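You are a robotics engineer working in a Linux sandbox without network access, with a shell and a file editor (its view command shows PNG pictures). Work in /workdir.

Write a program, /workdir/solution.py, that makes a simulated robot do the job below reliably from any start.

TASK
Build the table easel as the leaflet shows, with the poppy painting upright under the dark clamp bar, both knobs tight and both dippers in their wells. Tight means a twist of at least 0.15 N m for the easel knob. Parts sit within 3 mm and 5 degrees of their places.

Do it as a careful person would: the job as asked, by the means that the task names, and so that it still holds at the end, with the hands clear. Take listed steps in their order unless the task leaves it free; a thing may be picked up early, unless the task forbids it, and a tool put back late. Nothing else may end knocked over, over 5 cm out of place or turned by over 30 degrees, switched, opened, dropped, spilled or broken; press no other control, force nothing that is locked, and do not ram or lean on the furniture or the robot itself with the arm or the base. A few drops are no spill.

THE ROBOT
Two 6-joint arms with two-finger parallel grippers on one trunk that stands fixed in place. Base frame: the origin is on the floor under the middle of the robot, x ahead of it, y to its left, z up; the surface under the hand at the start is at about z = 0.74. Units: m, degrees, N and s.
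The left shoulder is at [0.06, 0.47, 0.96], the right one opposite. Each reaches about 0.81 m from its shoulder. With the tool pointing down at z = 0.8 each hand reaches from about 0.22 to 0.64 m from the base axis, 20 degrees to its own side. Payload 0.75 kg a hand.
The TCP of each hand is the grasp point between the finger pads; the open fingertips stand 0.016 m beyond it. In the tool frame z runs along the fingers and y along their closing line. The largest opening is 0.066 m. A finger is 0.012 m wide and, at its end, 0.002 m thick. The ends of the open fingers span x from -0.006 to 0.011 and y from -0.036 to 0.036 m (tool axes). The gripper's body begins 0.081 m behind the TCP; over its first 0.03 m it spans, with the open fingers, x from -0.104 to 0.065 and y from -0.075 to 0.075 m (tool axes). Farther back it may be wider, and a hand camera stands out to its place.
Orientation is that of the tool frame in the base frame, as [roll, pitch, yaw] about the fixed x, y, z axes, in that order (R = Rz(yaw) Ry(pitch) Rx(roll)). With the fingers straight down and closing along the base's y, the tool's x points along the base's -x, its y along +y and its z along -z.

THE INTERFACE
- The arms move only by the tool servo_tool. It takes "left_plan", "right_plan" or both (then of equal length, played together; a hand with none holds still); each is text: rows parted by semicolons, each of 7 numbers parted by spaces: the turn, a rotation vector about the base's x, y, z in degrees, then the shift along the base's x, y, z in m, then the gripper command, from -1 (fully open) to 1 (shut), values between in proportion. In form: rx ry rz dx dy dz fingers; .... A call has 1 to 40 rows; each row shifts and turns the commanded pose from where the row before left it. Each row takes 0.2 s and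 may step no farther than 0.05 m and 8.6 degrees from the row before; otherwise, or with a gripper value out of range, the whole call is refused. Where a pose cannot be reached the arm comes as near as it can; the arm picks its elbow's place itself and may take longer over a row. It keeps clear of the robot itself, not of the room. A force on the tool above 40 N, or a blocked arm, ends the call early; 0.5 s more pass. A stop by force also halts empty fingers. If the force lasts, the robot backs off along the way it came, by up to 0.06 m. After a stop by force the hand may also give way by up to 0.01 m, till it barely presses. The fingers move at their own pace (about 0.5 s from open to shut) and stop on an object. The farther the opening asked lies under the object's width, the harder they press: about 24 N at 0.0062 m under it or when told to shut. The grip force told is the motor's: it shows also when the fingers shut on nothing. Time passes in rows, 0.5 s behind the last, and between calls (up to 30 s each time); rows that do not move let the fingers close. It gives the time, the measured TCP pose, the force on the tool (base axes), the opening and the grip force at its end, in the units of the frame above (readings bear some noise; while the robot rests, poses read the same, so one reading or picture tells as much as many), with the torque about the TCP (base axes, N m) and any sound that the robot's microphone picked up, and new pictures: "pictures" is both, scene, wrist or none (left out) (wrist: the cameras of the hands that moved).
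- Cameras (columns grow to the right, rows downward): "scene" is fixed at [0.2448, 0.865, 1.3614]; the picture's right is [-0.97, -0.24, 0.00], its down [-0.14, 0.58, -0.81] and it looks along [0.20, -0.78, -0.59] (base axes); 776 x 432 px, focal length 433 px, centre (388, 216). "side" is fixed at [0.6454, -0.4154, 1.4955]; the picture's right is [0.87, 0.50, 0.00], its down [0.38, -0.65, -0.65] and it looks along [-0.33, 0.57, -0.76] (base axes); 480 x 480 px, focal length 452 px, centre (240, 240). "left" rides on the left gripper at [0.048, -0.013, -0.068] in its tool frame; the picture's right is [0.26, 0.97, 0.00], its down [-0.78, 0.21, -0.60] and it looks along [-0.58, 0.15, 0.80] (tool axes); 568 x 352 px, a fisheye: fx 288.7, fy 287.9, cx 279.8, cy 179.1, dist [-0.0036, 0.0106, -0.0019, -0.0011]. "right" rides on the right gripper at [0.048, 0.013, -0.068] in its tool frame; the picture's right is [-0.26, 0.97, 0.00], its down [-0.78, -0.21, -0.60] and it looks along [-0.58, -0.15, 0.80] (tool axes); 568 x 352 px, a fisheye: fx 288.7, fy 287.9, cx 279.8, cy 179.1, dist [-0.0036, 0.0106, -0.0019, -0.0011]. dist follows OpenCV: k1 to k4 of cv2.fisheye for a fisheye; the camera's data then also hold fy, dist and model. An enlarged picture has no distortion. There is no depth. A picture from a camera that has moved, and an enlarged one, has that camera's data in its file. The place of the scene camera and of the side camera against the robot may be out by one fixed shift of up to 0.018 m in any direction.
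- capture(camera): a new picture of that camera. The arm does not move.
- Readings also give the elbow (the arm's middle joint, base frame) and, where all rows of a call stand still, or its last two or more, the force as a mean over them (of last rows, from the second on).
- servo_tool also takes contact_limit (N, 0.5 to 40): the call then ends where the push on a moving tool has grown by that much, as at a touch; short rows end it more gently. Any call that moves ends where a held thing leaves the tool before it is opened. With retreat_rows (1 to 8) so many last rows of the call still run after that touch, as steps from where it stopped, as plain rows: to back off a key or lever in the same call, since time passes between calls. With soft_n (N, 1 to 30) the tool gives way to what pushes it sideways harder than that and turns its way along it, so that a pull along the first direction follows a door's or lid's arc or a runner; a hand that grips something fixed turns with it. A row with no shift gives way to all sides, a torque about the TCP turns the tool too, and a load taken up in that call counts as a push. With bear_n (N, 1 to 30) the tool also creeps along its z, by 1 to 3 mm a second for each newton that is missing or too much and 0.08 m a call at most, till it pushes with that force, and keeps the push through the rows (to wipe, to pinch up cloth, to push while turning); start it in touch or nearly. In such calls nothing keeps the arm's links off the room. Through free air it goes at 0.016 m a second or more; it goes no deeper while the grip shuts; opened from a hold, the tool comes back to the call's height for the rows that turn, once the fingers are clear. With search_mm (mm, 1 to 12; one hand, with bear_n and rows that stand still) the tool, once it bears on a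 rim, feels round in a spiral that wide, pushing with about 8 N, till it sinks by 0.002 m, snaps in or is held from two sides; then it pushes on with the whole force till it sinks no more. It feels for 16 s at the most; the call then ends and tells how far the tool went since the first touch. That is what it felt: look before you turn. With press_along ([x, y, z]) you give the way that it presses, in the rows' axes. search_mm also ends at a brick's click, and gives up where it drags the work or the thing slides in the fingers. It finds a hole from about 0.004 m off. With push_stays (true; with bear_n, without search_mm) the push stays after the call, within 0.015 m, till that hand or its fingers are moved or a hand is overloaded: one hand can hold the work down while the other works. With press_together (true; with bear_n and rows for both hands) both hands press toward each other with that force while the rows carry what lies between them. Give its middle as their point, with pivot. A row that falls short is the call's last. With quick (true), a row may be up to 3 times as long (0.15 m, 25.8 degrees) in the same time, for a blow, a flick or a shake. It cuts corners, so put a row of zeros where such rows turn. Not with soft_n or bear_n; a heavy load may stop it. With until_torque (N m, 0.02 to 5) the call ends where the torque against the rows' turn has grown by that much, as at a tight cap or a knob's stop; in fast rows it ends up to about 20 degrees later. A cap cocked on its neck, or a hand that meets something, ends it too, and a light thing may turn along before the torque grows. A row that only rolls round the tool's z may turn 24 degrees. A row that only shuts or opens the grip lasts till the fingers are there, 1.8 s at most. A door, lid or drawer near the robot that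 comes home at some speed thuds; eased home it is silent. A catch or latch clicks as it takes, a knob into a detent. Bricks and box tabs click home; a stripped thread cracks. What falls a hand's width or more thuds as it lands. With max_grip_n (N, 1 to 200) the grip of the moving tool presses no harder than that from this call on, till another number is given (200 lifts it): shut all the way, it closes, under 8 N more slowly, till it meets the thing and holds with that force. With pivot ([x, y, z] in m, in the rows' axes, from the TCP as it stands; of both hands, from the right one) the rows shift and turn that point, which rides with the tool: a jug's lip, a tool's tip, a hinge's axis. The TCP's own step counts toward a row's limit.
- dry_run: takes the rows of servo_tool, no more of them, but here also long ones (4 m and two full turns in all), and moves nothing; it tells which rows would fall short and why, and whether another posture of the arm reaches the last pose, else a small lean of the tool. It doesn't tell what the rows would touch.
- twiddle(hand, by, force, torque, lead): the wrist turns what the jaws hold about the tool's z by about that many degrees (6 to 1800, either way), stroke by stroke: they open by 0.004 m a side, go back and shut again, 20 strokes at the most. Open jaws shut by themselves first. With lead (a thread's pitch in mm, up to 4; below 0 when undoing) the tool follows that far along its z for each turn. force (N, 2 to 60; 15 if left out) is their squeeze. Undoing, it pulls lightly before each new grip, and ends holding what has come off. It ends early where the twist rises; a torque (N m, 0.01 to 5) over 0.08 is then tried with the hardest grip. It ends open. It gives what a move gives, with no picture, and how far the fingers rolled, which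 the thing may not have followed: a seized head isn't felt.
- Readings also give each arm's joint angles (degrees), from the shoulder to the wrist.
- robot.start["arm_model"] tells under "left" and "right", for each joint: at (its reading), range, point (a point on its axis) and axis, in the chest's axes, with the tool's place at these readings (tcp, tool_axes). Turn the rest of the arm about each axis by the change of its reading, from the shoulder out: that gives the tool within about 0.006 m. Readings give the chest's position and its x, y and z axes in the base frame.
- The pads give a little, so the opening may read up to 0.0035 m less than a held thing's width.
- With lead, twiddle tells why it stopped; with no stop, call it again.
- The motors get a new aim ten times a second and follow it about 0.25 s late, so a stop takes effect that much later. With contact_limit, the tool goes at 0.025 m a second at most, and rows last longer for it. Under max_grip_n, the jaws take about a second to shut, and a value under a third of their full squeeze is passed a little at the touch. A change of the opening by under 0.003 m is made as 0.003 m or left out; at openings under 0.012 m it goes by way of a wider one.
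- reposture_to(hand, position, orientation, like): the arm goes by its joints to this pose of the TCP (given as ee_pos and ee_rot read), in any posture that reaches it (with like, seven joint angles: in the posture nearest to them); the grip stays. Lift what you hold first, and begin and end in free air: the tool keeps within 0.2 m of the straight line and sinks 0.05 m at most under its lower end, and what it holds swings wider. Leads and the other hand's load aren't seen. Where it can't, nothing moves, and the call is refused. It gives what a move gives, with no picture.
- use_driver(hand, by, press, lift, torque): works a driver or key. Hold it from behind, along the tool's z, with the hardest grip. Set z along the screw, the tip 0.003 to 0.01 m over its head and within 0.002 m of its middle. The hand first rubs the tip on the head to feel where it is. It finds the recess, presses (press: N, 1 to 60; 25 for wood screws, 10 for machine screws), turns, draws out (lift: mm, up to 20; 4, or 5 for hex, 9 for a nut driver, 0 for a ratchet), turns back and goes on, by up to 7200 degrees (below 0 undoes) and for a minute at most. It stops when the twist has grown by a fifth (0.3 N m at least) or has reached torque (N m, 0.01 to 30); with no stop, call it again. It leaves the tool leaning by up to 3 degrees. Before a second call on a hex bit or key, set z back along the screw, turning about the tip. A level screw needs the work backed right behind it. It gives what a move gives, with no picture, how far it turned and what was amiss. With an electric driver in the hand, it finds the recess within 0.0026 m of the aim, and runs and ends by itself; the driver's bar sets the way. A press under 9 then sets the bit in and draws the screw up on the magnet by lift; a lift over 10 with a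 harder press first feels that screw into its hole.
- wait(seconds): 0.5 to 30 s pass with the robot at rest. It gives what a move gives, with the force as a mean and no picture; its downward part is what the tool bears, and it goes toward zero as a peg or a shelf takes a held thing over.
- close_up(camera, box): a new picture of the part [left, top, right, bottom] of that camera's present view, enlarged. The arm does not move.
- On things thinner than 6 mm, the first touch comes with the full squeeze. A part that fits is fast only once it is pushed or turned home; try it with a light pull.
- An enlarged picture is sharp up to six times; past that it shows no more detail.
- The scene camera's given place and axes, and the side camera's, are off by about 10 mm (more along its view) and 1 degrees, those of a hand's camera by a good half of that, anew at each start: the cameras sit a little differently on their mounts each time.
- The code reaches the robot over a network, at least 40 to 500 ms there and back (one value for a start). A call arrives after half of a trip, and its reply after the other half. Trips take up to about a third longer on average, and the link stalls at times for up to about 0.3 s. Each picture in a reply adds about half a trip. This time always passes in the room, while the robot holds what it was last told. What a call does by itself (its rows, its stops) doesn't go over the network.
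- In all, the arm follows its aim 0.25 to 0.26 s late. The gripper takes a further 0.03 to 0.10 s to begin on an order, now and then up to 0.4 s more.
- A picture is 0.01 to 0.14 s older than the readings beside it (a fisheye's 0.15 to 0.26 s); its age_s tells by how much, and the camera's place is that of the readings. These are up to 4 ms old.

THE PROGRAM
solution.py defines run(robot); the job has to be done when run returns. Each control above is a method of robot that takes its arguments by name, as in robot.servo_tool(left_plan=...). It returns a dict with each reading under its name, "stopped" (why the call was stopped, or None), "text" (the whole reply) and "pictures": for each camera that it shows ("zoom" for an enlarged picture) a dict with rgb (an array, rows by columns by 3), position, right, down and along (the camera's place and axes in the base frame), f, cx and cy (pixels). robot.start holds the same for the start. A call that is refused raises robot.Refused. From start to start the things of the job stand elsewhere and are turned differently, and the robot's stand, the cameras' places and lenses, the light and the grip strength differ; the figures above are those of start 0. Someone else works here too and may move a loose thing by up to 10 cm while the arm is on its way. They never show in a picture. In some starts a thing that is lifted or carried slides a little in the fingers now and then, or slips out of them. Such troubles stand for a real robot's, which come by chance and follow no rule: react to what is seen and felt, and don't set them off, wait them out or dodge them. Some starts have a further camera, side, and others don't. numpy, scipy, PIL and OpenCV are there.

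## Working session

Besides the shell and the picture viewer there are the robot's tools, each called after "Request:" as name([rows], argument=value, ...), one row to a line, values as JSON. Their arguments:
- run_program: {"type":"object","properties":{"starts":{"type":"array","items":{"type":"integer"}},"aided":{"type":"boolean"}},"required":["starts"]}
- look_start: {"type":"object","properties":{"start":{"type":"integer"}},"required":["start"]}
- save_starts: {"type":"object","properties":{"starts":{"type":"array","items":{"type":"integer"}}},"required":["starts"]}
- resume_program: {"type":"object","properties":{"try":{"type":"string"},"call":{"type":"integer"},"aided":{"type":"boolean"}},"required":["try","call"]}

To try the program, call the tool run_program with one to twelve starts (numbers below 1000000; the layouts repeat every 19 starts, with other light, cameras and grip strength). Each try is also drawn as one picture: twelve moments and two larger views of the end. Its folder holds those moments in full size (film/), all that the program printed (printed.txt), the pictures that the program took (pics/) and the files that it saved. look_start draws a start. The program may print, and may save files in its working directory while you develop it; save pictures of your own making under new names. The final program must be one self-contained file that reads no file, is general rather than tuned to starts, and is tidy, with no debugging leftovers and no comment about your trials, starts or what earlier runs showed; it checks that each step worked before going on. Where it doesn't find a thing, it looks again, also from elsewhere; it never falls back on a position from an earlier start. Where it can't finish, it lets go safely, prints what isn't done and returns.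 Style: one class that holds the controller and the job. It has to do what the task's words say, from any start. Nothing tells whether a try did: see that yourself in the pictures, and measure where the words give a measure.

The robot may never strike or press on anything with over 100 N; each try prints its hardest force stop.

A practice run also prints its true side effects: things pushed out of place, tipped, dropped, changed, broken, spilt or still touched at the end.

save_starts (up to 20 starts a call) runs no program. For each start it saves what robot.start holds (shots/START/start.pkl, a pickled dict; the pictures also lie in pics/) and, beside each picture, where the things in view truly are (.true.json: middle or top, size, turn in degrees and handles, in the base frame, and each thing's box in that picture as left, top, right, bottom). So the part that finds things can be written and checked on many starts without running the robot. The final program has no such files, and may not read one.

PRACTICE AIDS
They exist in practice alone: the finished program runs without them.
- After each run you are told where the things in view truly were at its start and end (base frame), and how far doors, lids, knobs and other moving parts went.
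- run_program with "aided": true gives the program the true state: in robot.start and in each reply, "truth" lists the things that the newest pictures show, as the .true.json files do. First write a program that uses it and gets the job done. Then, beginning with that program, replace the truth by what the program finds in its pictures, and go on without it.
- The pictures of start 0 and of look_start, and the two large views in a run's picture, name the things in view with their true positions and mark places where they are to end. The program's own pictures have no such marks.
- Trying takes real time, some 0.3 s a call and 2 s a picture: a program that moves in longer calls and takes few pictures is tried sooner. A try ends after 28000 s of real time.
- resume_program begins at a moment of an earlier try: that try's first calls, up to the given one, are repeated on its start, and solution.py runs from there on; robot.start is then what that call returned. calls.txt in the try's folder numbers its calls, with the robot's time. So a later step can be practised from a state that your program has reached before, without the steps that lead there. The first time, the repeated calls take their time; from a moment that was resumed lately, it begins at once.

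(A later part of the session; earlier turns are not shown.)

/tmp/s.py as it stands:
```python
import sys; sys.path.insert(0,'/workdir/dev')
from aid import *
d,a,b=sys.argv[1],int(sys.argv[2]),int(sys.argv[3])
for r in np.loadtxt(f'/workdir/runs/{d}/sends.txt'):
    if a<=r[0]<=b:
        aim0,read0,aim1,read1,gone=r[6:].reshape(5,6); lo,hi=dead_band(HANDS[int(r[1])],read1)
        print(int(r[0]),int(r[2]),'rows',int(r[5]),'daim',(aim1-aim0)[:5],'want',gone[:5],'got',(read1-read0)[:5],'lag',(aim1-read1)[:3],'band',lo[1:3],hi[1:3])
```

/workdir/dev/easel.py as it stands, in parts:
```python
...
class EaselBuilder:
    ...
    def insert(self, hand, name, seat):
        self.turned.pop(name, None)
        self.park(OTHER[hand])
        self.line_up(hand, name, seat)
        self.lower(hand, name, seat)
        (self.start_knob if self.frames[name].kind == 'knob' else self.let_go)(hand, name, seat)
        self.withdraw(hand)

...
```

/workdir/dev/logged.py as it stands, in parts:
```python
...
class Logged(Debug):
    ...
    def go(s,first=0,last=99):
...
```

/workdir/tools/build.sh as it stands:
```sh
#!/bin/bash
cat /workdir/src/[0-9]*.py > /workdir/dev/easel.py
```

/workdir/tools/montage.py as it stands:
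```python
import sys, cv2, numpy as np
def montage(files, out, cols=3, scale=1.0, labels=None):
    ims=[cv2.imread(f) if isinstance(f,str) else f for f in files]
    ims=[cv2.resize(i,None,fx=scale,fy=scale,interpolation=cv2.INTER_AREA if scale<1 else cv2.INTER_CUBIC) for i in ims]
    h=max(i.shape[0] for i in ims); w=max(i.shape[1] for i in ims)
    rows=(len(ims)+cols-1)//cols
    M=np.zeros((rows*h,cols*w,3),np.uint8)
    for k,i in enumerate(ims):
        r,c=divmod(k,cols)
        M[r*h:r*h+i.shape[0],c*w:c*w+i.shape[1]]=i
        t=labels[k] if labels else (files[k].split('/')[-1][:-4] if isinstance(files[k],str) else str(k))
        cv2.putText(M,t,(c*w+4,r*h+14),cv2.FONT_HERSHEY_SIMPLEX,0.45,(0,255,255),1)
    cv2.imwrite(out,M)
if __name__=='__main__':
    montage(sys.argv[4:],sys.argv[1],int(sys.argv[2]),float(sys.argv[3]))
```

```bash
cd /workdir; sed -n 60,92p dev/aid.py; cat > solution.py <<'E'
import sys; sys.path.insert(0,'/workdir/dev')
from logged import *
def run(robot):
    Logged(robot,'/workdir/runs/059_start167/ck_s4.pk').go(5,5)
E
```

```text
        return g
class Debug(EaselBuilder):
    keep=True
    def __init__(s,robot,ckpt=None):
        if ckpt:
            s.__dict__.update(load(ckpt)); s.robot=Counter(robot,s.calls); s.note(robot.start)
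            for a in s.arms.values(): a.marks=getattr(a,'marks',None); a.skewed=getattr(a,'skewed',None); a.made_good=np.zeros(6); a.force=getattr(a,'force',200)
        else: super().__init__(Counter(robot))
        s.cur=None
    def checkpoint(s,tag):
        s.flush(); s.calls=s.robot.n; d={k:v for k,v in s.__dict__.items() if k not in('robot','reply','cur','record')}
        pickle.dump(d,open(f'ck_{tag}.pk','wb')); print(f'== {tag} call {s.calls} t={s.reply["time_s"]:.0f} cpu={time.process_time():.0f}')
    def flush(s):
        if s.cur and s.keep:
            v,im,tags=s.cur
            for i,t in enumerate(tags): cv2.putText(im,t,(3,26+12*i),0,.4,(0,0,255))
            cv2.imwrite('v%04d_%s.jpg'%(v.n,v.camera),im)
        s.cur=None
    def view(s,camera,picture):
        s.flush(); v=super().view(camera,picture); v.n=s.robot.n; s.cur=(v,cv2.cvtColor(picture['rgb'],cv2.COLOR_RGB2BGR),[]); return v
    def align(s,v,name,*a,**k):
        r=super().align(v,name,*a,**k)
        if s.cur and s.cur[0] is v and r is not None and s.keep:
            s.cur[2].append('%s %.2f'%(name,r)); l=s.outline_in(v,name)
            for u in l.uv: cv2.circle(s.cur[1],tuple(int(x) for x in (u-.5)*16),16,(0,220,0) if r>=.6 else (0,0,255),-1,cv2.LINE_AA,4)
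        return r
    def truth(s,*words):
        r=s.robot.capture(camera='scene')
        for t in r.get('truth',[]):
            if any(w in t['name'] for w in words): print('   truth',{k:v for k,v in t.items() if k!='size'})
def sd(C): return np.sqrt(np.diag(C))
def offline(ck):
    b=Debug.__new__(Debug); b.__dict__.update(load(ck)); b.cur=None; b.keep=False; return b
```

Request:
resume_program(try="059_start167", call=142, aided=true)

```text
start 167: the program ran to its end; ended at 423 s after 32 calls; force stops 0; side effects: none; picture: runs/060_start167/film.png
truly, at the start (base frame, m): easel base middle [0.578, 0.0, 0.773], turned -4.0 degrees; easel post middle [0.508, 0.346, 0.773], turned -88.0 degrees; water dipper middle [0.402, -0.171, 0.769], turned 44.0 degrees; easel post middle [0.51, 0.297, 0.773], turned -88.0 degrees; water dipper middle [0.392, -0.328, 0.769], turned -174.0 degrees; easel ledge middle [0.477, -0.279, 0.776], turned -91.0 degrees; poppy painting middle [0.654, -0.282, 0.824], turned -91.0 degrees; easel clamp bar middle [0.555, -0.28, 0.771], turned -91.0 degrees; easel head rail middle [0.512, 0.237, 0.772], turned 2.0 degrees; easel knob middle [0.388, 0.124, 0.755], turned -165.0 degrees; easel knob middle [0.624, 0.173, 0.758], turned -88.0 degrees; easel parts board middle [0.519, -0.28, 0.759], turned -91.0 degrees; easel parts board middle [0.511, 0.257, 0.752], turned -88.0 degrees
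truly, at the end (base frame, m): easel base middle [0.446, -0.035, 0.773], turned 75.0 degrees; easel post middle [0.508, 0.346, 0.773], turned -88.0 degrees; water dipper middle [0.402, -0.171, 0.769], turned 44.0 degrees; easel post middle [0.51, 0.297, 0.773], turned -88.0 degrees; water dipper middle [0.392, -0.328, 0.769], turned -174.0 degrees; easel ledge middle [0.477, -0.279, 0.776], turned -91.0 degrees; poppy painting middle [0.654, -0.282, 0.824], turned -91.0 degrees; easel clamp bar middle [0.555, -0.28, 0.771], turned -91.0 degrees; easel head rail middle [0.512, 0.237, 0.772], turned 2.0 degrees; easel knob middle [0.426, -0.266, 0.758], turned 135.0 degrees; easel knob middle [0.624, 0.173, 0.758], turned -88.0 degrees
ALL DONE
```

```bash
cd /workdir; cat runs/060_start167/log.txt | cut -c1-200; python3 /tmp/s.py 060_start167 154 175
```

```text
[142] STEP 5 standing the base
[142] site [441. -37.] 75 [-52.5, -7.3, -8.4, -8.2, -20.2, -25.5, -7.9, -8.0, -26.1, -20.2, -7.8, -20.2, -9.4, -20.2, -7.9] cpu 67
[142] pick base right skew 0 merit 1.51 [-75. -24.  23.] [-0.    0.34 -0.94]
[155]       settle right True 5 made good 6.7 [-0.1  0.4  0.2  2.8  0.6  1.7]
[158]   closed [ 0.1 -0.4 -0.2 -2.8 -0.5 -1.7] [-0.  -0.5 -0.1 -2.6 -0.1 -1.4] 31.6 32.5 marks 44
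[162]   load MOVED [-0.  -1.   0.1 -2.4 -0.2 -1.3] blur 2.2 31.6
[162] set down [441. -37. 740.] 75
[165]   load kept [-0.  -1.   0.1 -2.4 -0.2 -1.3] blur 2.3 31.6
== s5 call 173 t=416 cpu=72
ALL DONE
154 0 rows 1 daim [-0.3  -0.32  0.06  0.24 -0.45] want [-0.07 -0.32  0.06  0.15 -0.27] got [-0.06 -0.21  0.47  0.23 -0.33] lag [-0.17 -2.31 -0.31] band [-2.2 -0.7] [0.  0.1]
155 0 rows 1 daim [-0.02 -0.11 -0.8  -0.24  0.45] want [-0.01 -0.11 -0.4  -0.07  0.06] got [-0.07 -0.11  0.02 -0.24 -0.02] lag [-0.1  -2.2  -1.13] band [-2.2 -0.7] [0.  0.1]
156 1 rows 2 daim [0. 0. 0. 0. 0.] want [0. 0. 0. 0. 0.] got [ 0.   -0.09 -0.01 -0.05  0.15] lag [-0.1  -2.11 -0.69] band [-2.2 -0.7] [0.  0.1]
159 1 rows 17 daim [  4.47 -10.43  22.03   1.48 -11.76] want [  4.23 -10.42  21.31   1.44 -11.54] got [  3.94 -10.12  20.78   0.97 -11.5 ] lag [ 0.45 -2.4   0.64] band [-2.09 -0.7 ] [0.  0.1]
160 0 rows 13 daim [-0.29 -4.34 -1.67 -2.03  5.24] want [ 0.01 -4.65 -0.4  -1.31  4.76] got [ 0.21 -3.49 -0.79 -1.59  5.09] lag [-0.05 -3.25 -0.24] band [-2.1 -0.7] [0.  0.1]
163 0 rows 31 daim [ -8.47   7.42 -12.15  -1.41  32.29] want [ -8.38   5.99   9.89  -1.36 -15.35] got [ -9.13   6.98 -17.76   0.3   37.36] lag [ 0.61 -1.54  5.39] band [-2.19 -0.7 ] [0.  0.1]
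166 0 rows 10 daim [ 1.06  1.56  5.82 -1.57 -8.16] want [ 0.77  1.54  5.75 -1.61 -8.13] got [ 0.78  1.18  6.4  -1.11 -8.42] lag [ 0.14  0.36 -0.56] band [-2.16 -0.7 ] [0.  0.1]
167 0 rows 2 daim [-0.01  0.36 -1.46 -0.5   0.74] want [-0.01  0.36 -0.65 -0.49  0.28] got [ 0.19  0.16 -0.07 -0.69  0.02] lag [-0.05  0.2  -1.29] band [-2.16 -0.7 ] [0.  0.1]
168 0 rows 1 daim [-0.3   0.2  -0.59  0.24  0.27] want [-0.2   0.2  -0.58  0.2   0.26] got [-0.01  0.45 -1.12 -0.09  0.71] lag [-0.34 -0.25 -0.17] band [-2.17 -0.7 ] [0.  0.1]
169 1 rows 6 daim [-0.19  1.68  0.69  0.35 -1.97] want [-0.19  1.44  0.42  0.35 -1.96] got [-0.24  1.13  0.11  0.39 -1.59] lag [-0.1   0.3   0.41] band [-2.17 -0.7 ] [0.  0.1]
170 1 rows 2 daim [0. 0. 0. 0. 0.] want [0. 0. 0. 0. 0.] got [ 0.    0.01  0.    0.02 -0.13] lag [-0.1   0.29  0.41] band [-2.17 -0.7 ] [0.  0.1]
171 0 rows 10 daim [-1.32 -4.24 -7.16 -0.69  8.54] want [-1.27 -1.75 -6.05 -0.51  7.85] got [-1.38 -0.8  -8.03 -0.22  8.9 ] lag [-0.04 -3.15  1.28] band [-2.2 -0.7] [0.  0.1]
174 0 rows 29 daim [-30.34 -81.74  49.76 -14.89   1.85] want [-30.32 -82.55  48.96 -14.88   1.86] got [-29.76 -81.68  46.68 -15.7    3.86] lag [-0.71 -2.14  2.38] band [-1.25 -0.7 ] [0.  0.1]
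```

```bash
cd /workdir; cp -r src src_bak_061; tools/build.sh; cp dev/easel.py solution.py; python3 tools/lint.py; head -40 solution.py; ls runs | sed 's/.*start//' | sort -n | uniq | tail -8
```

```text
lines 2298 longest 148
"""Builds the table easel: posts, ledge, painting, clamp bar, head rail, knobs and dippers.

Lengths are in millimetres and angles in degrees; a pose is a 4 x 4 matrix. A Kalman filter holds
the poses of the parts and the errors of the arms and cameras. It is fed by laying the edges of the
parts' models on those in the pictures. Grips and paths are planned against the same models.
"""
from collections import defaultdict
from itertools import islice, product
from types import SimpleNamespace as Record

import cv2
import numpy as np
from scipy.ndimage import gaussian_filter1d
from scipy.spatial.transform import Rotation

DEG = np.pi / 180
X, Y, Z = np.eye(3)


# ---------------------------------------------------------------- poses

def unit(v):
    return v / (np.linalg.norm(v, axis=-1, keepdims=True) + 1e-12)


def pose(rotation, place):
    T = np.zeros(np.broadcast_shapes(np.shape(rotation)[:-2], np.shape(place)[:-1]) + (4, 4))
    T[..., :3, :3], T[..., :3, 3], T[..., 3, 3] = rotation, place, 1
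    return T


def shift(x=0., y=0., z=0.):
    return pose(np.eye(3), np.stack(np.broadcast_arrays(x, y, z), -1))


def turn(axis, degrees):
    angle = np.asarray(degrees)[..., None, None] * DEG
    K = np.cross(np.eye(3), axis)
    return pose(np.eye(3) + np.sin(angle) * K + (1 - np.cos(angle)) * (K @ K), np.zeros(3))

156
157
158
159
162
167
169
174
```

Request:
run_program(starts=[175,176,177,178,179,180,181,182,183,184,185,186])

```text
start 175: the program ran to its end; ended at 2114 s after 1081 calls; force stops 0; side effects: none; picture: runs/061_start175/film.png
truly, at the start (base frame, m): easel base middle [0.476, 0.006, 0.773], turned -95.0 degrees; easel post middle [0.455, 0.345, 0.773], turned -90.0 degrees; water dipper middle [0.545, -0.3, 0.769], turned -83.0 degrees; easel post middle [0.455, 0.295, 0.773], turned -90.0 degrees; water dipper middle [0.342, -0.278, 0.769], turned -99.0 degrees; easel ledge middle [0.411, -0.271, 0.776], turned -97.0 degrees; poppy painting middle [0.587, -0.292, 0.824], turned -97.0 degrees; easel clamp bar middle [0.489, -0.28, 0.771], turned -97.0 degrees; easel head rail middle [0.455, 0.235, 0.772], turned 0.0 degrees; easel knob middle [0.388, 0.141, 0.758], turned 106.0 degrees; easel knob middle [0.565, 0.167, 0.758], turned -90.0 degrees; easel parts board middle [0.455, 0.255, 0.752], turned -90.0 degrees; easel parts board middle [0.453, -0.276, 0.759], turned -97.0 degrees
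truly, at the end (base frame, m): easel base middle [0.36, -0.033, 0.773], turned 90.0 degrees; easel post middle [0.33, -0.108, 0.896], turned 180.0 degrees; water dipper middle [0.434, -0.069, 0.769], turned 44.0 degrees; easel post middle [0.33, 0.041, 0.897], turned 180.0 degrees; water dipper middle [0.435, 0.002, 0.769], turned 180.0 degrees; easel ledge middle [0.352, -0.034, 0.815], turned 90.0 degrees; poppy painting middle [0.342, -0.032, 0.893], turned 90.0 degrees; easel clamp bar middle [0.32, -0.034, 0.971], turned 90.0 degrees; easel head rail middle [0.307, -0.034, 1.011], turned -90.0 degrees; easel knob middle [0.305, 0.04, 1.027], turned -178.0 degrees; easel knob middle [0.305, -0.109, 1.026], turned -167.0 degrees
Setback: the dipper 2 is not where it was seen
The easel is built.

start 176: the program ran to its end; ended at 2196 s after 1155 calls; force stops 0; side effects: none; picture: runs/061_start176/film.png
truly, at the start (base frame, m): easel base middle [0.57, 0.032, 0.773], turned -92.0 degrees; easel post middle [0.505, 0.395, 0.773], turned -90.0 degrees; water dipper middle [0.382, -0.166, 0.769], turned 64.0 degrees; easel post middle [0.505, 0.345, 0.773], turned -90.0 degrees; water dipper middle [0.396, -0.263, 0.769], turned -86.0 degrees; easel ledge middle [0.466, -0.213, 0.776], turned -86.0 degrees; poppy painting middle [0.643, -0.202, 0.824], turned -86.0 degrees; easel clamp bar middle [0.587, -0.195, 0.765], turned -98.0 degrees; easel head rail middle [0.505, 0.285, 0.772], turned 0.0 degrees; easel knob middle [0.387, 0.157, 0.749], turned -68.0 degrees; easel knob middle [0.615, 0.217, 0.758], turned -90.0 degrees; easel parts board middle [0.508, -0.211, 0.759], turned -86.0 degrees; easel parts board middle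 [0.505, 0.305, 0.752], turned -90.0 degrees
truly, at the end (base frame, m): easel base middle [0.451, 0.074, 0.773], turned -1.0 degrees; easel post middle [0.527, 0.103, 0.896], turned -91.0 degrees; water dipper middle [0.486, 0.0, 0.769], turned 106.0 degrees; easel post middle [0.377, 0.105, 0.896], turned 179.0 degrees; water dipper middle [0.415, 0.001, 0.769], turned 175.0 degrees; easel ledge middle [0.452, 0.082, 0.815], turned -1.0 degrees; poppy painting middle [0.451, 0.092, 0.893], turned 0.0 degrees; easel clamp bar middle [0.452, 0.114, 0.971], turned -1.0 degrees; easel head rail middle [0.451, 0.126, 1.011], turned -1.0 degrees; easel knob middle [0.527, 0.127, 1.026], turned -90.0 degrees; easel knob middle [0.377, 0.129, 1.027], turned -130.0 degrees
The easel is built.

start 177: the program ran to its end; ended at 2398 s after 1307 calls; force stops 0; side effects: none; picture: runs/061_start177/film.png
truly, at the start (base frame, m): easel base middle [0.53, 0.017, 0.773], turned -100.0 degrees; easel post middle [0.507, 0.356, 0.773], turned -88.0 degrees; water dipper middle [0.393, -0.149, 0.769], turned 20.0 degrees; easel post middle [0.509, 0.306, 0.773], turned -88.0 degrees; water dipper middle [0.377, -0.281, 0.769], turned -96.0 degrees; easel ledge middle [0.454, -0.243, 0.776], turned -96.0 degrees; poppy painting middle [0.63, -0.261, 0.824], turned -96.0 degrees; easel clamp bar middle [0.555, -0.278, 0.769], turned 87.0 degrees; easel head rail middle [0.51, 0.246, 0.772], turned 2.0 degrees; easel knob middle [0.538, 0.187, 0.758], turned -155.0 degrees; easel knob middle [0.623, 0.181, 0.758], turned -88.0 degrees; easel parts board middle [0.496, -0.248, 0.759], turned -96.0 degrees; easel parts board middle [0.51,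 0.266, 0.752], turned -88.0 degrees
truly, at the end (base frame, m): easel base middle [0.457, 0.024, 0.773], turned -1.0 degrees; easel post middle [0.532, 0.053, 0.896], turned -91.0 degrees; water dipper middle [0.491, -0.051, 0.769], turned 29.0 degrees; easel post middle [0.383, 0.055, 0.896], turned 179.0 degrees; water dipper middle [0.421, -0.05, 0.769], turned -151.0 degrees; easel ledge middle [0.458, 0.032, 0.815], turned -1.0 degrees; poppy painting middle [0.456, 0.042, 0.893], turned -1.0 degrees; easel clamp bar middle [0.458, 0.064, 0.971], turned -1.0 degrees; easel head rail middle [0.458, 0.076, 1.011], turned -1.0 degrees; easel knob middle [0.384, 0.08, 1.026], turned -168.0 degrees; easel knob middle [0.533, 0.077, 1.026], turned -58.0 degrees
Setback: the clamp bar is the other way round
Setback: the clamp bar is the other way round
Setback: the knob 2 is not where it was seen
The easel is built.

start 178: the program ran to its end; ended at 2353 s after 1122 calls; force stops 0; side effects: none; picture: runs/061_start178/film.png
truly, at the start (base frame, m): easel base middle [0.482, 0.009, 0.773], turned 99.0 degrees; easel post middle [0.455, 0.345, 0.773], turned -90.0 degrees; water dipper middle [0.341, -0.151, 0.769], turned 15.0 degrees; easel post middle [0.455, 0.295, 0.773], turned -90.0 degrees; water dipper middle [0.326, -0.337, 0.769], turned 88.0 degrees; easel ledge middle [0.413, -0.255, 0.776], turned -90.0 degrees; poppy painting middle [0.59, -0.255, 0.824], turned -90.0 degrees; easel clamp bar middle [0.491, -0.255, 0.771], turned -90.0 degrees; easel head rail middle [0.455, 0.235, 0.772], turned 0.0 degrees; easel knob middle [0.335, 0.124, 0.754], turned 93.0 degrees; easel knob middle [0.565, 0.167, 0.758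], turned -90.0 degrees; easel parts board middle [0.455, -0.255, 0.759], turned -90.0 degrees; easel parts board middle [0.455, 0.255, 0.752], turned -90.0 degrees; red painting shirt middle [0.612, -0.537, 0.762], its own corners (two of the hem, then the upper outer ends) [[0.592, -0.579, 0.741], [0.626, -0.544, 0.762], [0.545, -0.621, 0.743], [0.686, -0.569, 0.741]], the middle of its top edge [0.534, -0.437, 0.744], 24% lying open; easel leaflet middle [0.731, -0.018, 0.873], turned -90.0 degrees
truly, at the end (base frame, m): easel base middle [0.371, -0.022, 0.773], turned 90.0 degrees; easel post middle [0.341, 0.053, 0.896], turned 180.0 degrees; water dipper middle [0.446, -0.057, 0.769], turned 23.0 degrees; easel post middle [0.341, -0.097, 0.896], turned 180.0 degrees; water dipper middle [0.446, 0.013, 0.769], turned 55.0 degrees; easel ledge middle [0.363, -0.021, 0.815], turned 90.0 degrees; poppy painting middle [0.353, -0.019, 0.893], turned 90.0 degrees; easel clamp bar middle [0.331, -0.022, 0.971], turned 90.0 degrees; easel head rail middle [0.318, -0.021, 1.01], turned -90.0 degrees; easel knob middle [0.317, 0.053, 1.026], turned 86.0 degrees; easel knob middle [0.316, -0.096, 1.026], turned -153.0 degrees
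Setback: the base is not where it was seen
Setback: the knob 1 caught on its way down
The easel is built.

start 179: the program ran to its end; ended at 2079 s after 1135 calls; force stops 0; side effects: none; picture: runs/061_start179/film.png
truly, at the start (base frame, m): easel base middle [0.473, 0.043, 0.773], turned -89.0 degrees; easel post middle [0.415, 0.436, 0.773], turned -91.0 degrees; water dipper middle [0.291, -0.11, 0.769], turned 129.0 degrees; easel post middle [0.414, 0.386, 0.773], turned -91.0 degrees; water dipper middle [0.304, -0.203, 0.769], turned 99.0 degrees; easel ledge middle [0.369, -0.214, 0.776], turned -89.0 degrees; poppy painting middle [0.546, -0.212, 0.824], turned -89.0 degrees; easel clamp bar middle [0.447, -0.213, 0.771], turned -89.0 degrees; easel head rail middle [0.413, 0.326, 0.772], turned -1.0 degrees; easel knob middle [0.428, 0.174, 0.749], turned 68.0 degrees; easel knob middle [0.522, 0.256, 0.758], turned -91.0 degrees; easel parts board middle [0.413, 0.346, 0.752], turned -91.0 degrees; easel parts board middle [0.411, -0.214, 0.759], turned -89.0 degrees; easel leaflet middle [0.715, 0.002, 0.873], turned -96.0 degrees
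truly, at the end (base frame, m): easel base middle [0.359, 0.055, 0.773], turned 46.0 degrees; easel post middle [0.285, 0.023, 0.896], turned 136.0 degrees; water dipper middle [0.436, 0.029, 0.769], turned 63.0 degrees; easel post middle [0.389, 0.129, 0.896], turned 136.0 degrees; water dipper middle [0.387, -0.022, 0.769], turned -152.0 degrees; easel ledge middle [0.353, 0.061, 0.815], turned 46.0 degrees; poppy painting middle [0.346, 0.067, 0.893], turned 45.0 degrees; easel clamp bar middle [0.33, 0.083, 0.971], turned 46.0 degrees; easel head rail middle [0.322, 0.092, 1.011], turned 45.0 degrees; easel knob middle [0.267, 0.04, 1.026], turned 137.0 degrees; easel knob middle [0.372, 0.146, 1.026], turned -64.0 degrees
Setback: the painting slipped out of the fingers
Setback: the knob 1 is not where it was seen
The easel is built.

start 180: the program ran to its end; ended at 2016 s after 1066 calls; force stops 0; side effects: none; picture: runs/061_start180/film.png
truly, at the start (base frame, m): easel base middle [0.504, 0.117, 0.773], turned -91.0 degrees; easel post middle [0.506, 0.458, 0.773], turned -88.0 degrees; water dipper middle [0.398, -0.099, 0.769], turned -97.0 degrees; easel post middle [0.508, 0.409, 0.773], turned -88.0 degrees; water dipper middle [0.412, -0.038, 0.769], turned -20.0 degrees; easel ledge middle [0.465, -0.152, 0.776], turned -97.0 degrees; poppy painting middle [0.641, -0.173, 0.824], turned -97.0 degrees; easel clamp bar middle [0.591, -0.124, 0.76], turned -84.0 degrees; easel head rail middle [0.51, 0.349, 0.772], turned 2.0 degrees; easel knob middle [0.515, 0.27, 0.758], turned -119.0 degrees; easel knob middle [0.623, 0.285, 0.758], turned -88.0 degrees; easel parts board middle [0.507, -0.157, 0.759], turned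 -97.0 degrees; easel parts board middle [0.509, 0.369, 0.752], turned -88.0 degrees
truly, at the end (base frame, m): easel base middle [0.45, 0.117, 0.773], turned 1.0 degrees; easel post middle [0.524, 0.148, 0.896], turned -179.0 degrees; water dipper middle [0.487, 0.044, 0.769], turned -55.0 degrees; easel post middle [0.375, 0.146, 0.896], turned -179.0 degrees; water dipper middle [0.417, 0.042, 0.769], turned 40.0 degrees; easel ledge middle [0.45, 0.125, 0.815], turned 1.0 degrees; poppy painting middle [0.45, 0.135, 0.893], turned 1.0 degrees; easel clamp bar middle [0.449, 0.157, 0.971], turned 1.0 degrees; easel head rail middle [0.448, 0.169, 1.011], turned -179.0 degrees; easel knob middle [0.374, 0.17, 1.026], turned 147.0 degrees; easel knob middle [0.523, 0.173, 1.026], turned -69.0 degrees
The easel is built.

start 181: the program ran to its end; ended at 1909 s after 1058 calls; force stops 0; side effects: none; picture: runs/061_start181/film.png
truly, at the start (base frame, m): easel base middle [0.502, -0.088, 0.773], turned -93.0 degrees; easel post middle [0.46, 0.306, 0.773], turned -89.0 degrees; water dipper middle [0.327, -0.276, 0.769], turned 1.0 degrees; easel post middle [0.461, 0.256, 0.773], turned -89.0 degrees; water dipper middle [0.346, -0.385, 0.769], turned -86.0 degrees; easel ledge middle [0.416, -0.334, 0.776], turned -86.0 degrees; poppy painting middle [0.592, -0.321, 0.824], turned -86.0 degrees; easel clamp bar middle [0.493, -0.328, 0.771], turned -86.0 degrees; easel head rail middle [0.462, 0.196, 0.772], turned 1.0 degrees; easel knob middle [0.493, 0.108, 0.758], turned 119.0 degrees; easel knob middle [0.573, 0.13, 0.758], turned -89.0 degrees; easel parts board middle [0.462, 0.216, 0.752], turned -89.0 degrees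; easel parts board middle [0.458, -0.331, 0.759], turned -86.0 degrees
truly, at the end (base frame, m): easel base middle [0.396, -0.059, 0.773], turned 61.0 degrees; easel post middle [0.406, 0.021, 0.896], turned -119.0 degrees; water dipper middle [0.479, -0.064, 0.769], turned 100.0 degrees; easel post middle [0.334, -0.109, 0.896], turned 150.0 degrees; water dipper middle [0.444, -0.125, 0.769], turned 113.0 degrees; easel ledge middle [0.389, -0.055, 0.815], turned 61.0 degrees; poppy painting middle [0.38, -0.05, 0.893], turned 61.0 degrees; easel clamp bar middle [0.362, -0.039, 0.971], turned 61.0 degrees; easel head rail middle [0.35, -0.033, 1.011], turned -119.0 degrees; easel knob middle [0.313, -0.097, 1.026], turned 129.0 degrees; easel knob middle [0.385, 0.033, 1.026], turned -72.0 degrees
The easel is built.

start 182: the program ran to its end; ended at 2159 s after 1075 calls; force stops 0; side effects: none; picture: runs/061_start182/film.png
truly, at the start (base frame, m): easel base middle [0.45, 0.095, 0.773], turned -92.0 degrees; easel post middle [0.389, 0.451, 0.773], turned -85.0 degrees; water dipper middle [0.289, -0.127, 0.769], turned -85.0 degrees; easel post middle [0.394, 0.401, 0.773], turned -85.0 degrees; water dipper middle [0.297, -0.217, 0.769], turned -85.0 degrees; easel ledge middle [0.366, -0.165, 0.776], turned -85.0 degrees; poppy painting middle [0.542, -0.15, 0.824], turned -85.0 degrees; easel clamp bar middle [0.444, -0.159, 0.771], turned -85.0 degrees; easel head rail middle [0.399, 0.342, 0.772], turned 5.0 degrees; easel knob middle [0.41, 0.272, 0.758], turned 39.0 degrees; easel knob middle [0.519, 0.3, 0.758], turned -159.0 degrees; easel parts board middle [0.408, -0.162, 0.759], turned -85.0 degrees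; easel parts board middle [0.397, 0.361, 0.752], turned -85.0 degrees; easel leaflet middle [0.74, 0.07, 0.873], turned -81.0 degrees
truly, at the end (base frame, m): easel base middle [0.306, 0.064, 0.773], turned -90.0 degrees; easel post middle [0.336, 0.139, 0.896], turned -180.0 degrees; water dipper middle [0.233, 0.099, 0.769], turned 161.0 degrees; easel post middle [0.337, -0.01, 0.896], turned -180.0 degrees; water dipper middle [0.233, 0.029, 0.769], turned 86.0 degrees; easel ledge middle [0.314, 0.064, 0.815], turned -90.0 degrees; poppy painting middle [0.323, 0.066, 0.893], turned -89.0 degrees; easel clamp bar middle [0.346, 0.064, 0.971], turned -90.0 degrees; easel head rail middle [0.359, 0.065, 1.01], turned 90.0 degrees; easel knob middle [0.36, 0.139, 1.026], turned 125.0 degrees; easel knob middle [0.362, -0.01, 1.026], turned -139.0 degrees; easel parts board middle [0.397, 0.361, 0.752], turned -85.0 degrees
Setback: the dipper 1 did not sit right
The easel is built.

start 183: the program ran to its end; ended at 1963 s after 1081 calls; force stops 0; side effects: none; picture: runs/061_start183/film.png
truly, at the start (base frame, m): easel base middle [0.409, -0.049, 0.773], turned -93.0 degrees; easel post middle [0.409, 0.295, 0.773], turned -89.0 degrees; water dipper middle [0.29, -0.26, 0.769], turned -90.0 degrees; easel post middle [0.409, 0.245, 0.773], turned -89.0 degrees; water dipper middle [0.281, -0.389, 0.769], turned -167.0 degrees; easel ledge middle [0.363, -0.305, 0.776], turned -90.0 degrees; poppy painting middle [0.54, -0.305, 0.824], turned -90.0 degrees; easel clamp bar middle [0.46, -0.297, 0.771], turned -63.0 degrees; easel head rail middle [0.41, 0.185, 0.772], turned 1.0 degrees; easel knob middle [0.395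, 0.104, 0.758], turned 30.0 degrees; easel knob middle [0.52, 0.118, 0.758], turned -89.0 degrees; easel parts board middle [0.405, -0.305, 0.759], turned -90.0 degrees; easel parts board middle [0.409, 0.205, 0.752], turned -89.0 degrees
truly, at the end (base frame, m): easel base middle [0.342, -0.049, 0.773], turned 76.0 degrees; easel post middle [0.294, -0.114, 0.896], turned 166.0 degrees; water dipper middle [0.422, -0.034, 0.769], turned 175.0 degrees; easel post middle [0.331, 0.031, 0.896], turned 166.0 degrees; water dipper middle [0.405, -0.101, 0.769], turned 53.0 degrees; easel ledge middle [0.333, -0.047, 0.815], turned 76.0 degrees; poppy painting middle [0.324, -0.045, 0.893], turned 76.0 degrees; easel clamp bar middle [0.303, -0.039, 0.971], turned 76.0 degrees; easel head rail middle [0.291, -0.035, 1.01], turned 76.0 degrees; easel knob middle [0.307, 0.037, 1.026], turned 97.0 degrees; easel knob middle [0.27, -0.108, 1.026], turned -149.0 degrees
Setback: the post 1 caught on its way down
The easel is built.

start 184: the program ran to its end; ended at 2398 s after 1252 calls; force stops 0; side effects: none; picture: runs/061_start184/film.png
truly, at the start (base frame, m): easel base middle [0.524, 0.02, 0.773], turned -93.0 degrees; easel post middle [0.511, 0.364, 0.773], turned -90.0 degrees; water dipper middle [0.389, -0.18, 0.769], turned -103.0 degrees; easel post middle [0.511, 0.314, 0.773], turned -90.0 degrees; water dipper middle [0.391, -0.332, 0.769], turned -86.0 degrees; easel ledge middle [0.461, -0.282, 0.776], turned -86.0 degrees; poppy painting middle [0.637, -0.269, 0.824], turned -86.0 degrees; easel clamp bar middle [0.539, -0.276, 0.771], turned -86.0 degrees; easel head rail middle [0.511, 0.254, 0.772], turned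 0.0 degrees; easel knob middle [0.496, 0.196, 0.758], turned -41.0 degrees; easel knob middle [0.621, 0.187, 0.758], turned -90.0 degrees; easel parts board middle [0.511, 0.274, 0.752], turned -90.0 degrees; easel parts board middle [0.503, -0.279, 0.759], turned -86.0 degrees
truly, at the end (base frame, m): easel base middle [0.445, 0.022, 0.773], turned 0.0 degrees; easel post middle [0.37, 0.052, 0.896], turned -180.0 degrees; water dipper middle [0.411, -0.052, 0.769], turned -80.0 degrees; easel post middle [0.519, 0.052, 0.896], turned -90.0 degrees; water dipper middle [0.481, -0.052, 0.769], turned -103.0 degrees; easel ledge middle [0.445, 0.03, 0.815], turned 0.0 degrees; poppy painting middle [0.446, 0.039, 0.893], turned 0.0 degrees; easel clamp bar middle [0.445, 0.062, 0.971], turned 0.0 degrees; easel head rail middle [0.445, 0.074, 1.011], turned 1.0 degrees; easel knob middle [0.371, 0.076, 1.026], turned 167.0 degrees; easel knob middle [0.519, 0.077, 1.026], turned -61.0 degrees
Setback: the painting did not sit right
Setback: the dipper 2 is not where it was seen
Setback: the dipper 2 is not where it was seen
The easel is built.

start 185: the program ran to its end; ended at 2591 s after 1504 calls; force stops 0; side effects: none; picture: runs/061_start185/film.png
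truly, at the start (base frame, m): easel base middle [0.563, 0.055, 0.773], turned -94.0 degrees; easel post middle [0.544, 0.403, 0.773], turned -85.0 degrees; water dipper middle [0.452, -0.141, 0.769], turned -96.0 degrees; easel post middle [0.548, 0.353, 0.773], turned -85.0 degrees; water dipper middle [0.443, -0.231, 0.769], turned -96.0 degrees; easel ledge middle [0.52, -0.193, 0.776], turned -96.0 degrees; poppy painting middle [0.696, -0.211, 0.824], turned -96.0 degrees; easel clamp bar middle [0.578, -0.194, 0.771], turned 86.0 degrees; easel head rail middle [0.553, 0.293, 0.772], turned 5.0 degrees; easel knob middle [0.554, 0.23, 0.758], turned 115.0 degrees; easel knob middle [0.668, 0.235, 0.758], turned -85.0 degrees; easel parts board middle [0.562, -0.197, 0.759], turned -96.0 degrees; easel parts board middle [0.551, 0.313, 0.752], turned -85.0 degrees
truly, at the end (base frame, m): easel base middle [0.503, 0.044, 0.773], turned -106.0 degrees; easel post middle [0.552, 0.108, 0.896], turned -106.0 degrees; water dipper middle [0.487, -0.124, 0.769], turned -108.0 degrees; easel post middle [0.512, -0.036, 0.896], turned -106.0 degrees; water dipper middle [0.457, -0.204, 0.769], turned -108.0 degrees; easel ledge middle [0.511, 0.042, 0.815], turned -106.0 degrees; poppy painting middle [0.52, 0.04, 0.893], turned -106.0 degrees; easel clamp bar middle [0.541, 0.034, 0.971], turned -106.0 degrees; easel head rail middle [0.553, 0.029, 1.011], turned -106.0 degrees; easel knob middle [0.535, -0.043, 1.027], turned 70.0 degrees; easel knob middle [0.668, 0.235, 0.758], turned -85.0 degrees
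Setback: the base is not where it was seen
Setback: the ledge caught on its way down
Setback: no grip can bring the clamp bar to its place
Setback: no grip can bring the clamp bar to its place
Setback: the grip on the clamp bar cannot be changed for one that seats it
Setback: the grip on the clamp bar cannot be changed for one that seats it
Setback: the knob never came into a grip that seats it
Setback: no grip can bring the knob to its place
Setback: no grip can bring the knob to its place
Setback: no grip can bring the knob to its place
Setback: no grip can bring the knob to its place
Setback: no grip can bring the knob to its place
Setback: no grip can bring the knob to its place
Setback: no grip can bring the knob to its place
Setback: no grip can bring the knob to its place
Not done: fitting the knob, and the steps after it.

start 186: the program ran to its end; ended at 2645 s after 1199 calls; force stops 0; side effects: none; picture: runs/061_start186/film.png
truly, at the start (base frame, m): easel base middle [0.578, 0.0, 0.773], turned -4.0 degrees; easel post middle [0.508, 0.346, 0.773], turned -88.0 degrees; water dipper middle [0.402, -0.171, 0.769], turned 44.0 degrees; easel post middle [0.51, 0.296, 0.773], turned -88.0 degrees; water dipper middle [0.392, -0.328, 0.769], turned -174.0 degrees; easel ledge middle [0.477, -0.279, 0.776], turned -91.0 degrees; poppy painting middle [0.654, -0.282, 0.824], turned -91.0 degrees; easel clamp bar middle [0.555, -0.281, 0.771], turned -91.0 degrees; easel head rail middle [0.512, 0.236, 0.772], turned 2.0 degrees; easel knob middle [0.388, 0.124, 0.755], turned -165.0 degrees; easel knob middle [0.624, 0.172, 0.758], turned -88.0 degrees; easel parts board middle [0.519, -0.28, 0.759], turned -91.0 degrees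; easel parts board middle [0.511, 0.256, 0.752], turned -88.0 degrees
truly, at the end (base frame, m): easel base middle [0.443, -0.035, 0.773], turned 75.0 degrees; easel post middle [0.433, 0.045, 0.896], turned -105.0 degrees; water dipper middle [0.506, -0.088, 0.769], turned 42.0 degrees; easel post middle [0.394, -0.099, 0.896], turned 165.0 degrees; water dipper middle [0.524, -0.02, 0.769], turned -3.0 degrees; easel ledge middle [0.435, -0.033, 0.815], turned 75.0 degrees; poppy painting middle [0.426, -0.03, 0.893], turned 75.0 degrees; easel clamp bar middle [0.404, -0.025, 0.971], turned 75.0 degrees; easel head rail middle [0.393, -0.021, 1.011], turned -106.0 degrees; easel knob middle [0.41, 0.051, 1.026], turned 118.0 degrees; easel knob middle [0.371, -0.093, 1.026], turned -82.0 degrees
Setback: the post 2 caught on its way down
Setback: the clamp bar caught on its way down
The easel is built.
```

```bash
cd /workdir; ls runs/061_start185 | head; ls runs/061_start185/pics | wc -l; ls runs/061_start185/film; cat runs/061_start185/printed.txt | head -30; ls tools; cp runs/061_start185/film.png view/f185.png
```

```text
calls.txt
film
film.png
pics
printed.txt
solution.py
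742
00_0s.png
01_67s.png
02_145s.png
03_263s.png
04_405s.png
05_633s.png
06_867s.png
07_1257s.png
08_1472s.png
09_1820s.png
10_2126s.png
11_2591s.png
Setback: the base is not where it was seen
Setback: the ledge caught on its way down
Setback: no grip can bring the clamp bar to its place
Setback: no grip can bring the clamp bar to its place
Setback: the grip on the clamp bar cannot be changed for one that seats it
Setback: the grip on the clamp bar cannot be changed for one that seats it
Setback: the knob never came into a grip that seats it
Setback: no grip can bring the knob to its place
Setback: no grip can bring the knob to its place
Setback: no grip can bring the knob to its place
Setback: no grip can bring the knob to its place
Setback: no grip can bring the knob to its place
Setback: no grip can bring the knob to its place
Setback: no grip can bring the knob to its place
Setback: no grip can bring the knob to its place
Not done: fitting the knob, and the steps after it.
__pycache__
brief.sh
build.sh
devsol.py
lint.py
montage.py
sub.py
```

View /workdir/runs/061_start185/film.png

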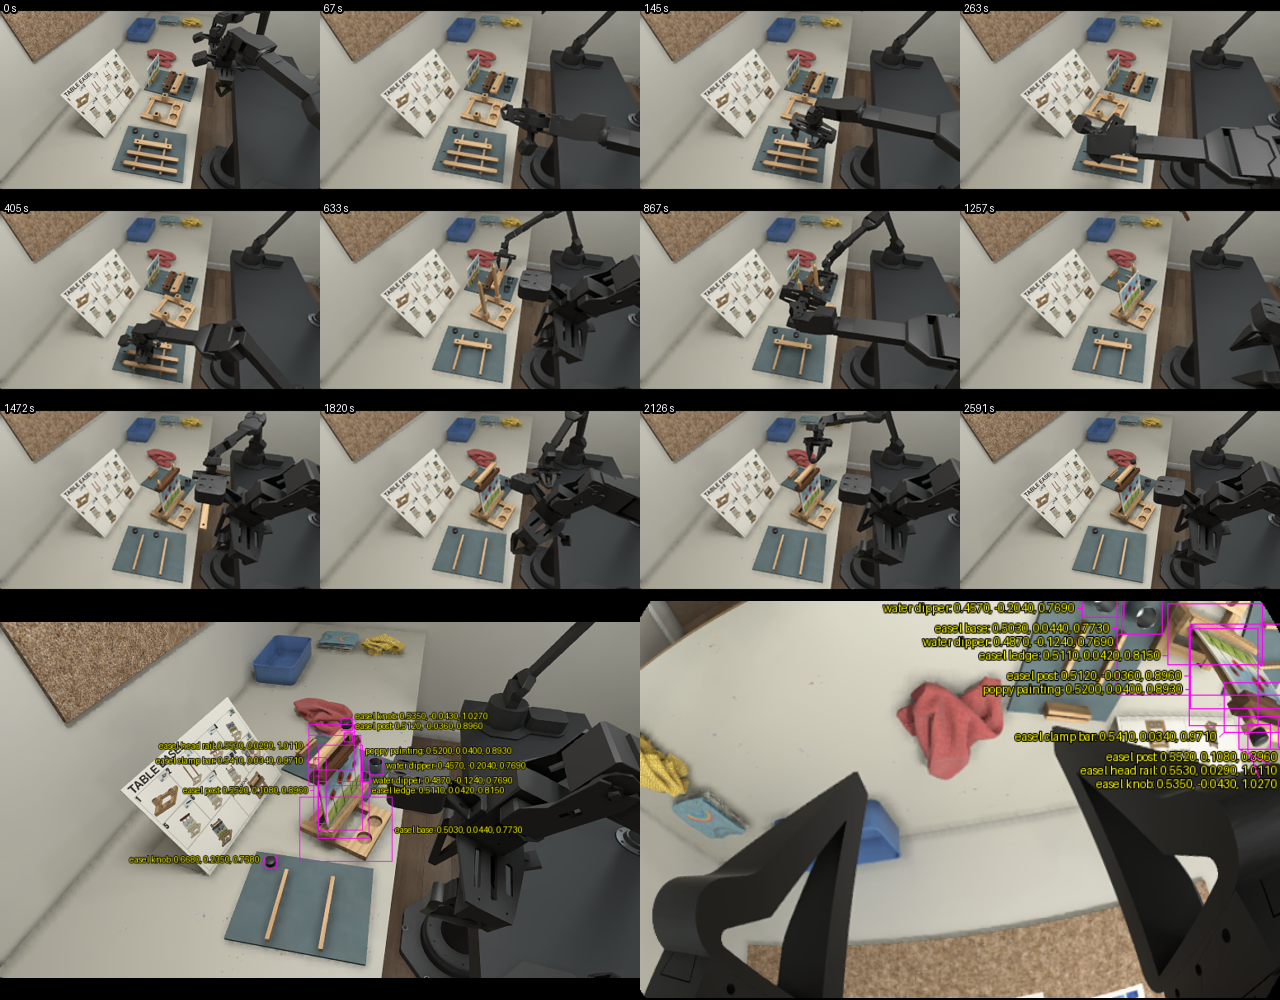

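```bash
cd /workdir; python3 tools/montage.py view/m185.png 2 1 runs/061_start185/film/0[1-4]*.png; cat > /tmp/v.py <<'E'
import numpy as np,re,sys
R={175:"base .36 -.033 90|post .33 -.108 .896|dip .434 -.069 .769|post .33 .041 .897|dip .435 .002 .769|ledge .352 -.034 .815|paint .342 -.032 .893|clamp .32 -.034 .971|head .307 -.034 1.011|knob .305 .04 1.027|knob .305 -.109 1.026",
176:"base .451 .074 -1|post .527 .103 .896|dip .486 0 .769|post .377 .105 .896|dip .415 .001 .769|ledge .452 .082 .815|paint .451 .092 .893|clamp .452 .114 .971|head .451 .126 1.011|knob .527 .127 1.026|knob .377 .129 1.027",
177:"base .457 .024 -1|post .532 .053 .896|dip .491 -.051 .769|post .383 .055 .896|dip .421 -.05 .769|ledge .458 .032 .815|paint .456 .042 .893|clamp .458 .064 .971|head .458 .076 1.011|knob .384 .08 1.026|knob .533 .077 1.026",
178:"base .371 -.022 90|post .341 .053 .896|dip .446 -.057 .769|post .341 -.097 .896|dip .446 .013 .769|ledge .363 -.021 .815|paint .353 -.019 .893|clamp .331 -.022 .971|head .318 -.021 1.01|knob .317 .053 1.026|knob .316 -.096 1.026",
179:"base .359 .055 46|post .285 .023 .896|dip .436 .029 .769|post .389 .129 .896|dip .387 -.022 .769|ledge .353 .061 .815|paint .346 .067 .893|clamp .33 .083 .971|head .322 .092 1.011|knob .267 .04 1.026|knob .372 .146 1.026",
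180:"base .45 .117 1|post .524 .148 .896|dip .487 .044 .769|post .375 .146 .896|dip .417 .042 .769|ledge .45 .125 .815|paint .45 .135 .893|clamp .449 .157 .971|head .448 .169 1.011|knob .374 .17 1.026|knob .523 .173 1.026",
181:"base .396 -.059 61|post .406 .021 .896|dip .479 -.064 .769|post .334 -.109 .896|dip .444 -.125 .769|ledge .389 -.055 .815|paint .38 -.05 .893|clamp .362 -.039 .971|head .35 -.033 1.011|knob .313 -.097 1.026|knob .385 .033 1.026",
182:"base .306 .064 -90|post .336 .139 .896|dip .233 .099 .769|post .337 -.01 .896|dip .233 .029 .769|ledge .314 .064 .815|paint .323 .066 .893|clamp .346 .064 .971|head .359 .065 1.01|knob .36 .139 1.026|knob .362 -.01 1.026",
183:"base .342 -.049 76|post .294 -.114 .896|dip .422 -.034 .769|post .331 .031 .896|dip .405 -.101 .769|ledge .333 -.047 .815|paint .324 -.045 .893|clamp .303 -.039 .971|head .291 -.035 1.01|knob .307 .037 1.026|knob .27 -.108 1.026",
184:"base .445 .022 0|post .37 .052 .896|dip .411 -.052 .769|post .519 .052 .896|dip .481 -.052 .769|ledge .445 .03 .815|paint .446 .039 .893|clamp .445 .062 .971|head .445 .074 1.011|knob .371 .076 1.026|knob .519 .077 1.026",
186:"base .443 -.035 75|post .433 .045 .896|dip .506 -.088 .769|post .394 -.099 .896|dip .524 -.02 .769|ledge .435 -.033 .815|paint .426 -.03 .893|clamp .404 -.025 .971|head .393 -.021 1.011|knob .41 .051 1.026|knob .371 -.093 1.026"}
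N=dict(post=(75,30,896),dip=(35,-74.5,769),ledge=(0,8,815),paint=(0,17.6,893),clamp=(0,40,971),head=(0,52.5,1010.6),knob=(75,54.5,1026.3))
for k,s in R.items():
    P=[p.split() for p in s.split('|')]; b=np.array(P[0][1:],float); a=np.radians(b[2]); out={}
    for p in P[1:]:
        v=np.array(p[1:],float)*1000; d=v[:2]-b[:2]*1000
        l=np.array([abs(d@[np.cos(a),np.sin(a)]),d@[-np.sin(a),np.cos(a)],v[2]])
        out[p[0]]=max(out.get(p[0],0),np.linalg.norm(l-N[p[0]]))
    print(k,{n:round(float(e),1) for n,e in out.items()})
E
python3 /tmp/v.py
```

```text
175 {'post': 1.4, 'dip': 1.1, 'ledge': 1.0, 'paint': 1.1, 'clamp': 1.0, 'head': 1.2, 'knob': 2.2}
176 {'post': 0.6, 'dip': 1.7, 'ledge': 0.9, 'paint': 0.5, 'clamp': 0.3, 'head': 1.1, 'knob': 1.1}
177 {'post': 0.6, 'dip': 0.3, 'ledge': 0.9, 'paint': 1.4, 'clamp': 0.3, 'head': 0.6, 'knob': 1.1}
178 {'post': 0.0, 'dip': 0.5, 'ledge': 1.0, 'paint': 3.0, 'clamp': 0.0, 'head': 1.3, 'knob': 1.2}
179 {'post': 1.2, 'dip': 1.3, 'ledge': 0.5, 'paint': 0.4, 'clamp': 0.3, 'head': 1.0, 'knob': 1.3}
180 {'post': 0.6, 'dip': 1.1, 'ledge': 0.1, 'paint': 0.5, 'clamp': 0.3, 'head': 1.3, 'knob': 1.1}
181 {'post': 1.2, 'dip': 1.0, 'ledge': 0.1, 'paint': 0.8, 'clamp': 1.2, 'head': 0.7, 'knob': 1.6}
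182 {'post': 1.4, 'dip': 1.5, 'ledge': 0.0, 'paint': 2.1, 'clamp': 0.0, 'head': 1.3, 'knob': 1.8}
183 {'post': 0.9, 'dip': 1.2, 'ledge': 1.2, 'paint': 1.0, 'clamp': 0.4, 'head': 1.4, 'knob': 1.2}
184 {'post': 1.0, 'dip': 1.1, 'ledge': 0.0, 'paint': 1.2, 'clamp': 0.0, 'head': 0.6, 'knob': 1.2}
186 {'post': 0.9, 'dip': 0.5, 'ledge': 0.3, 'paint': 0.4, 'clamp': 0.5, 'head': 0.9, 'knob': 0.7}
```

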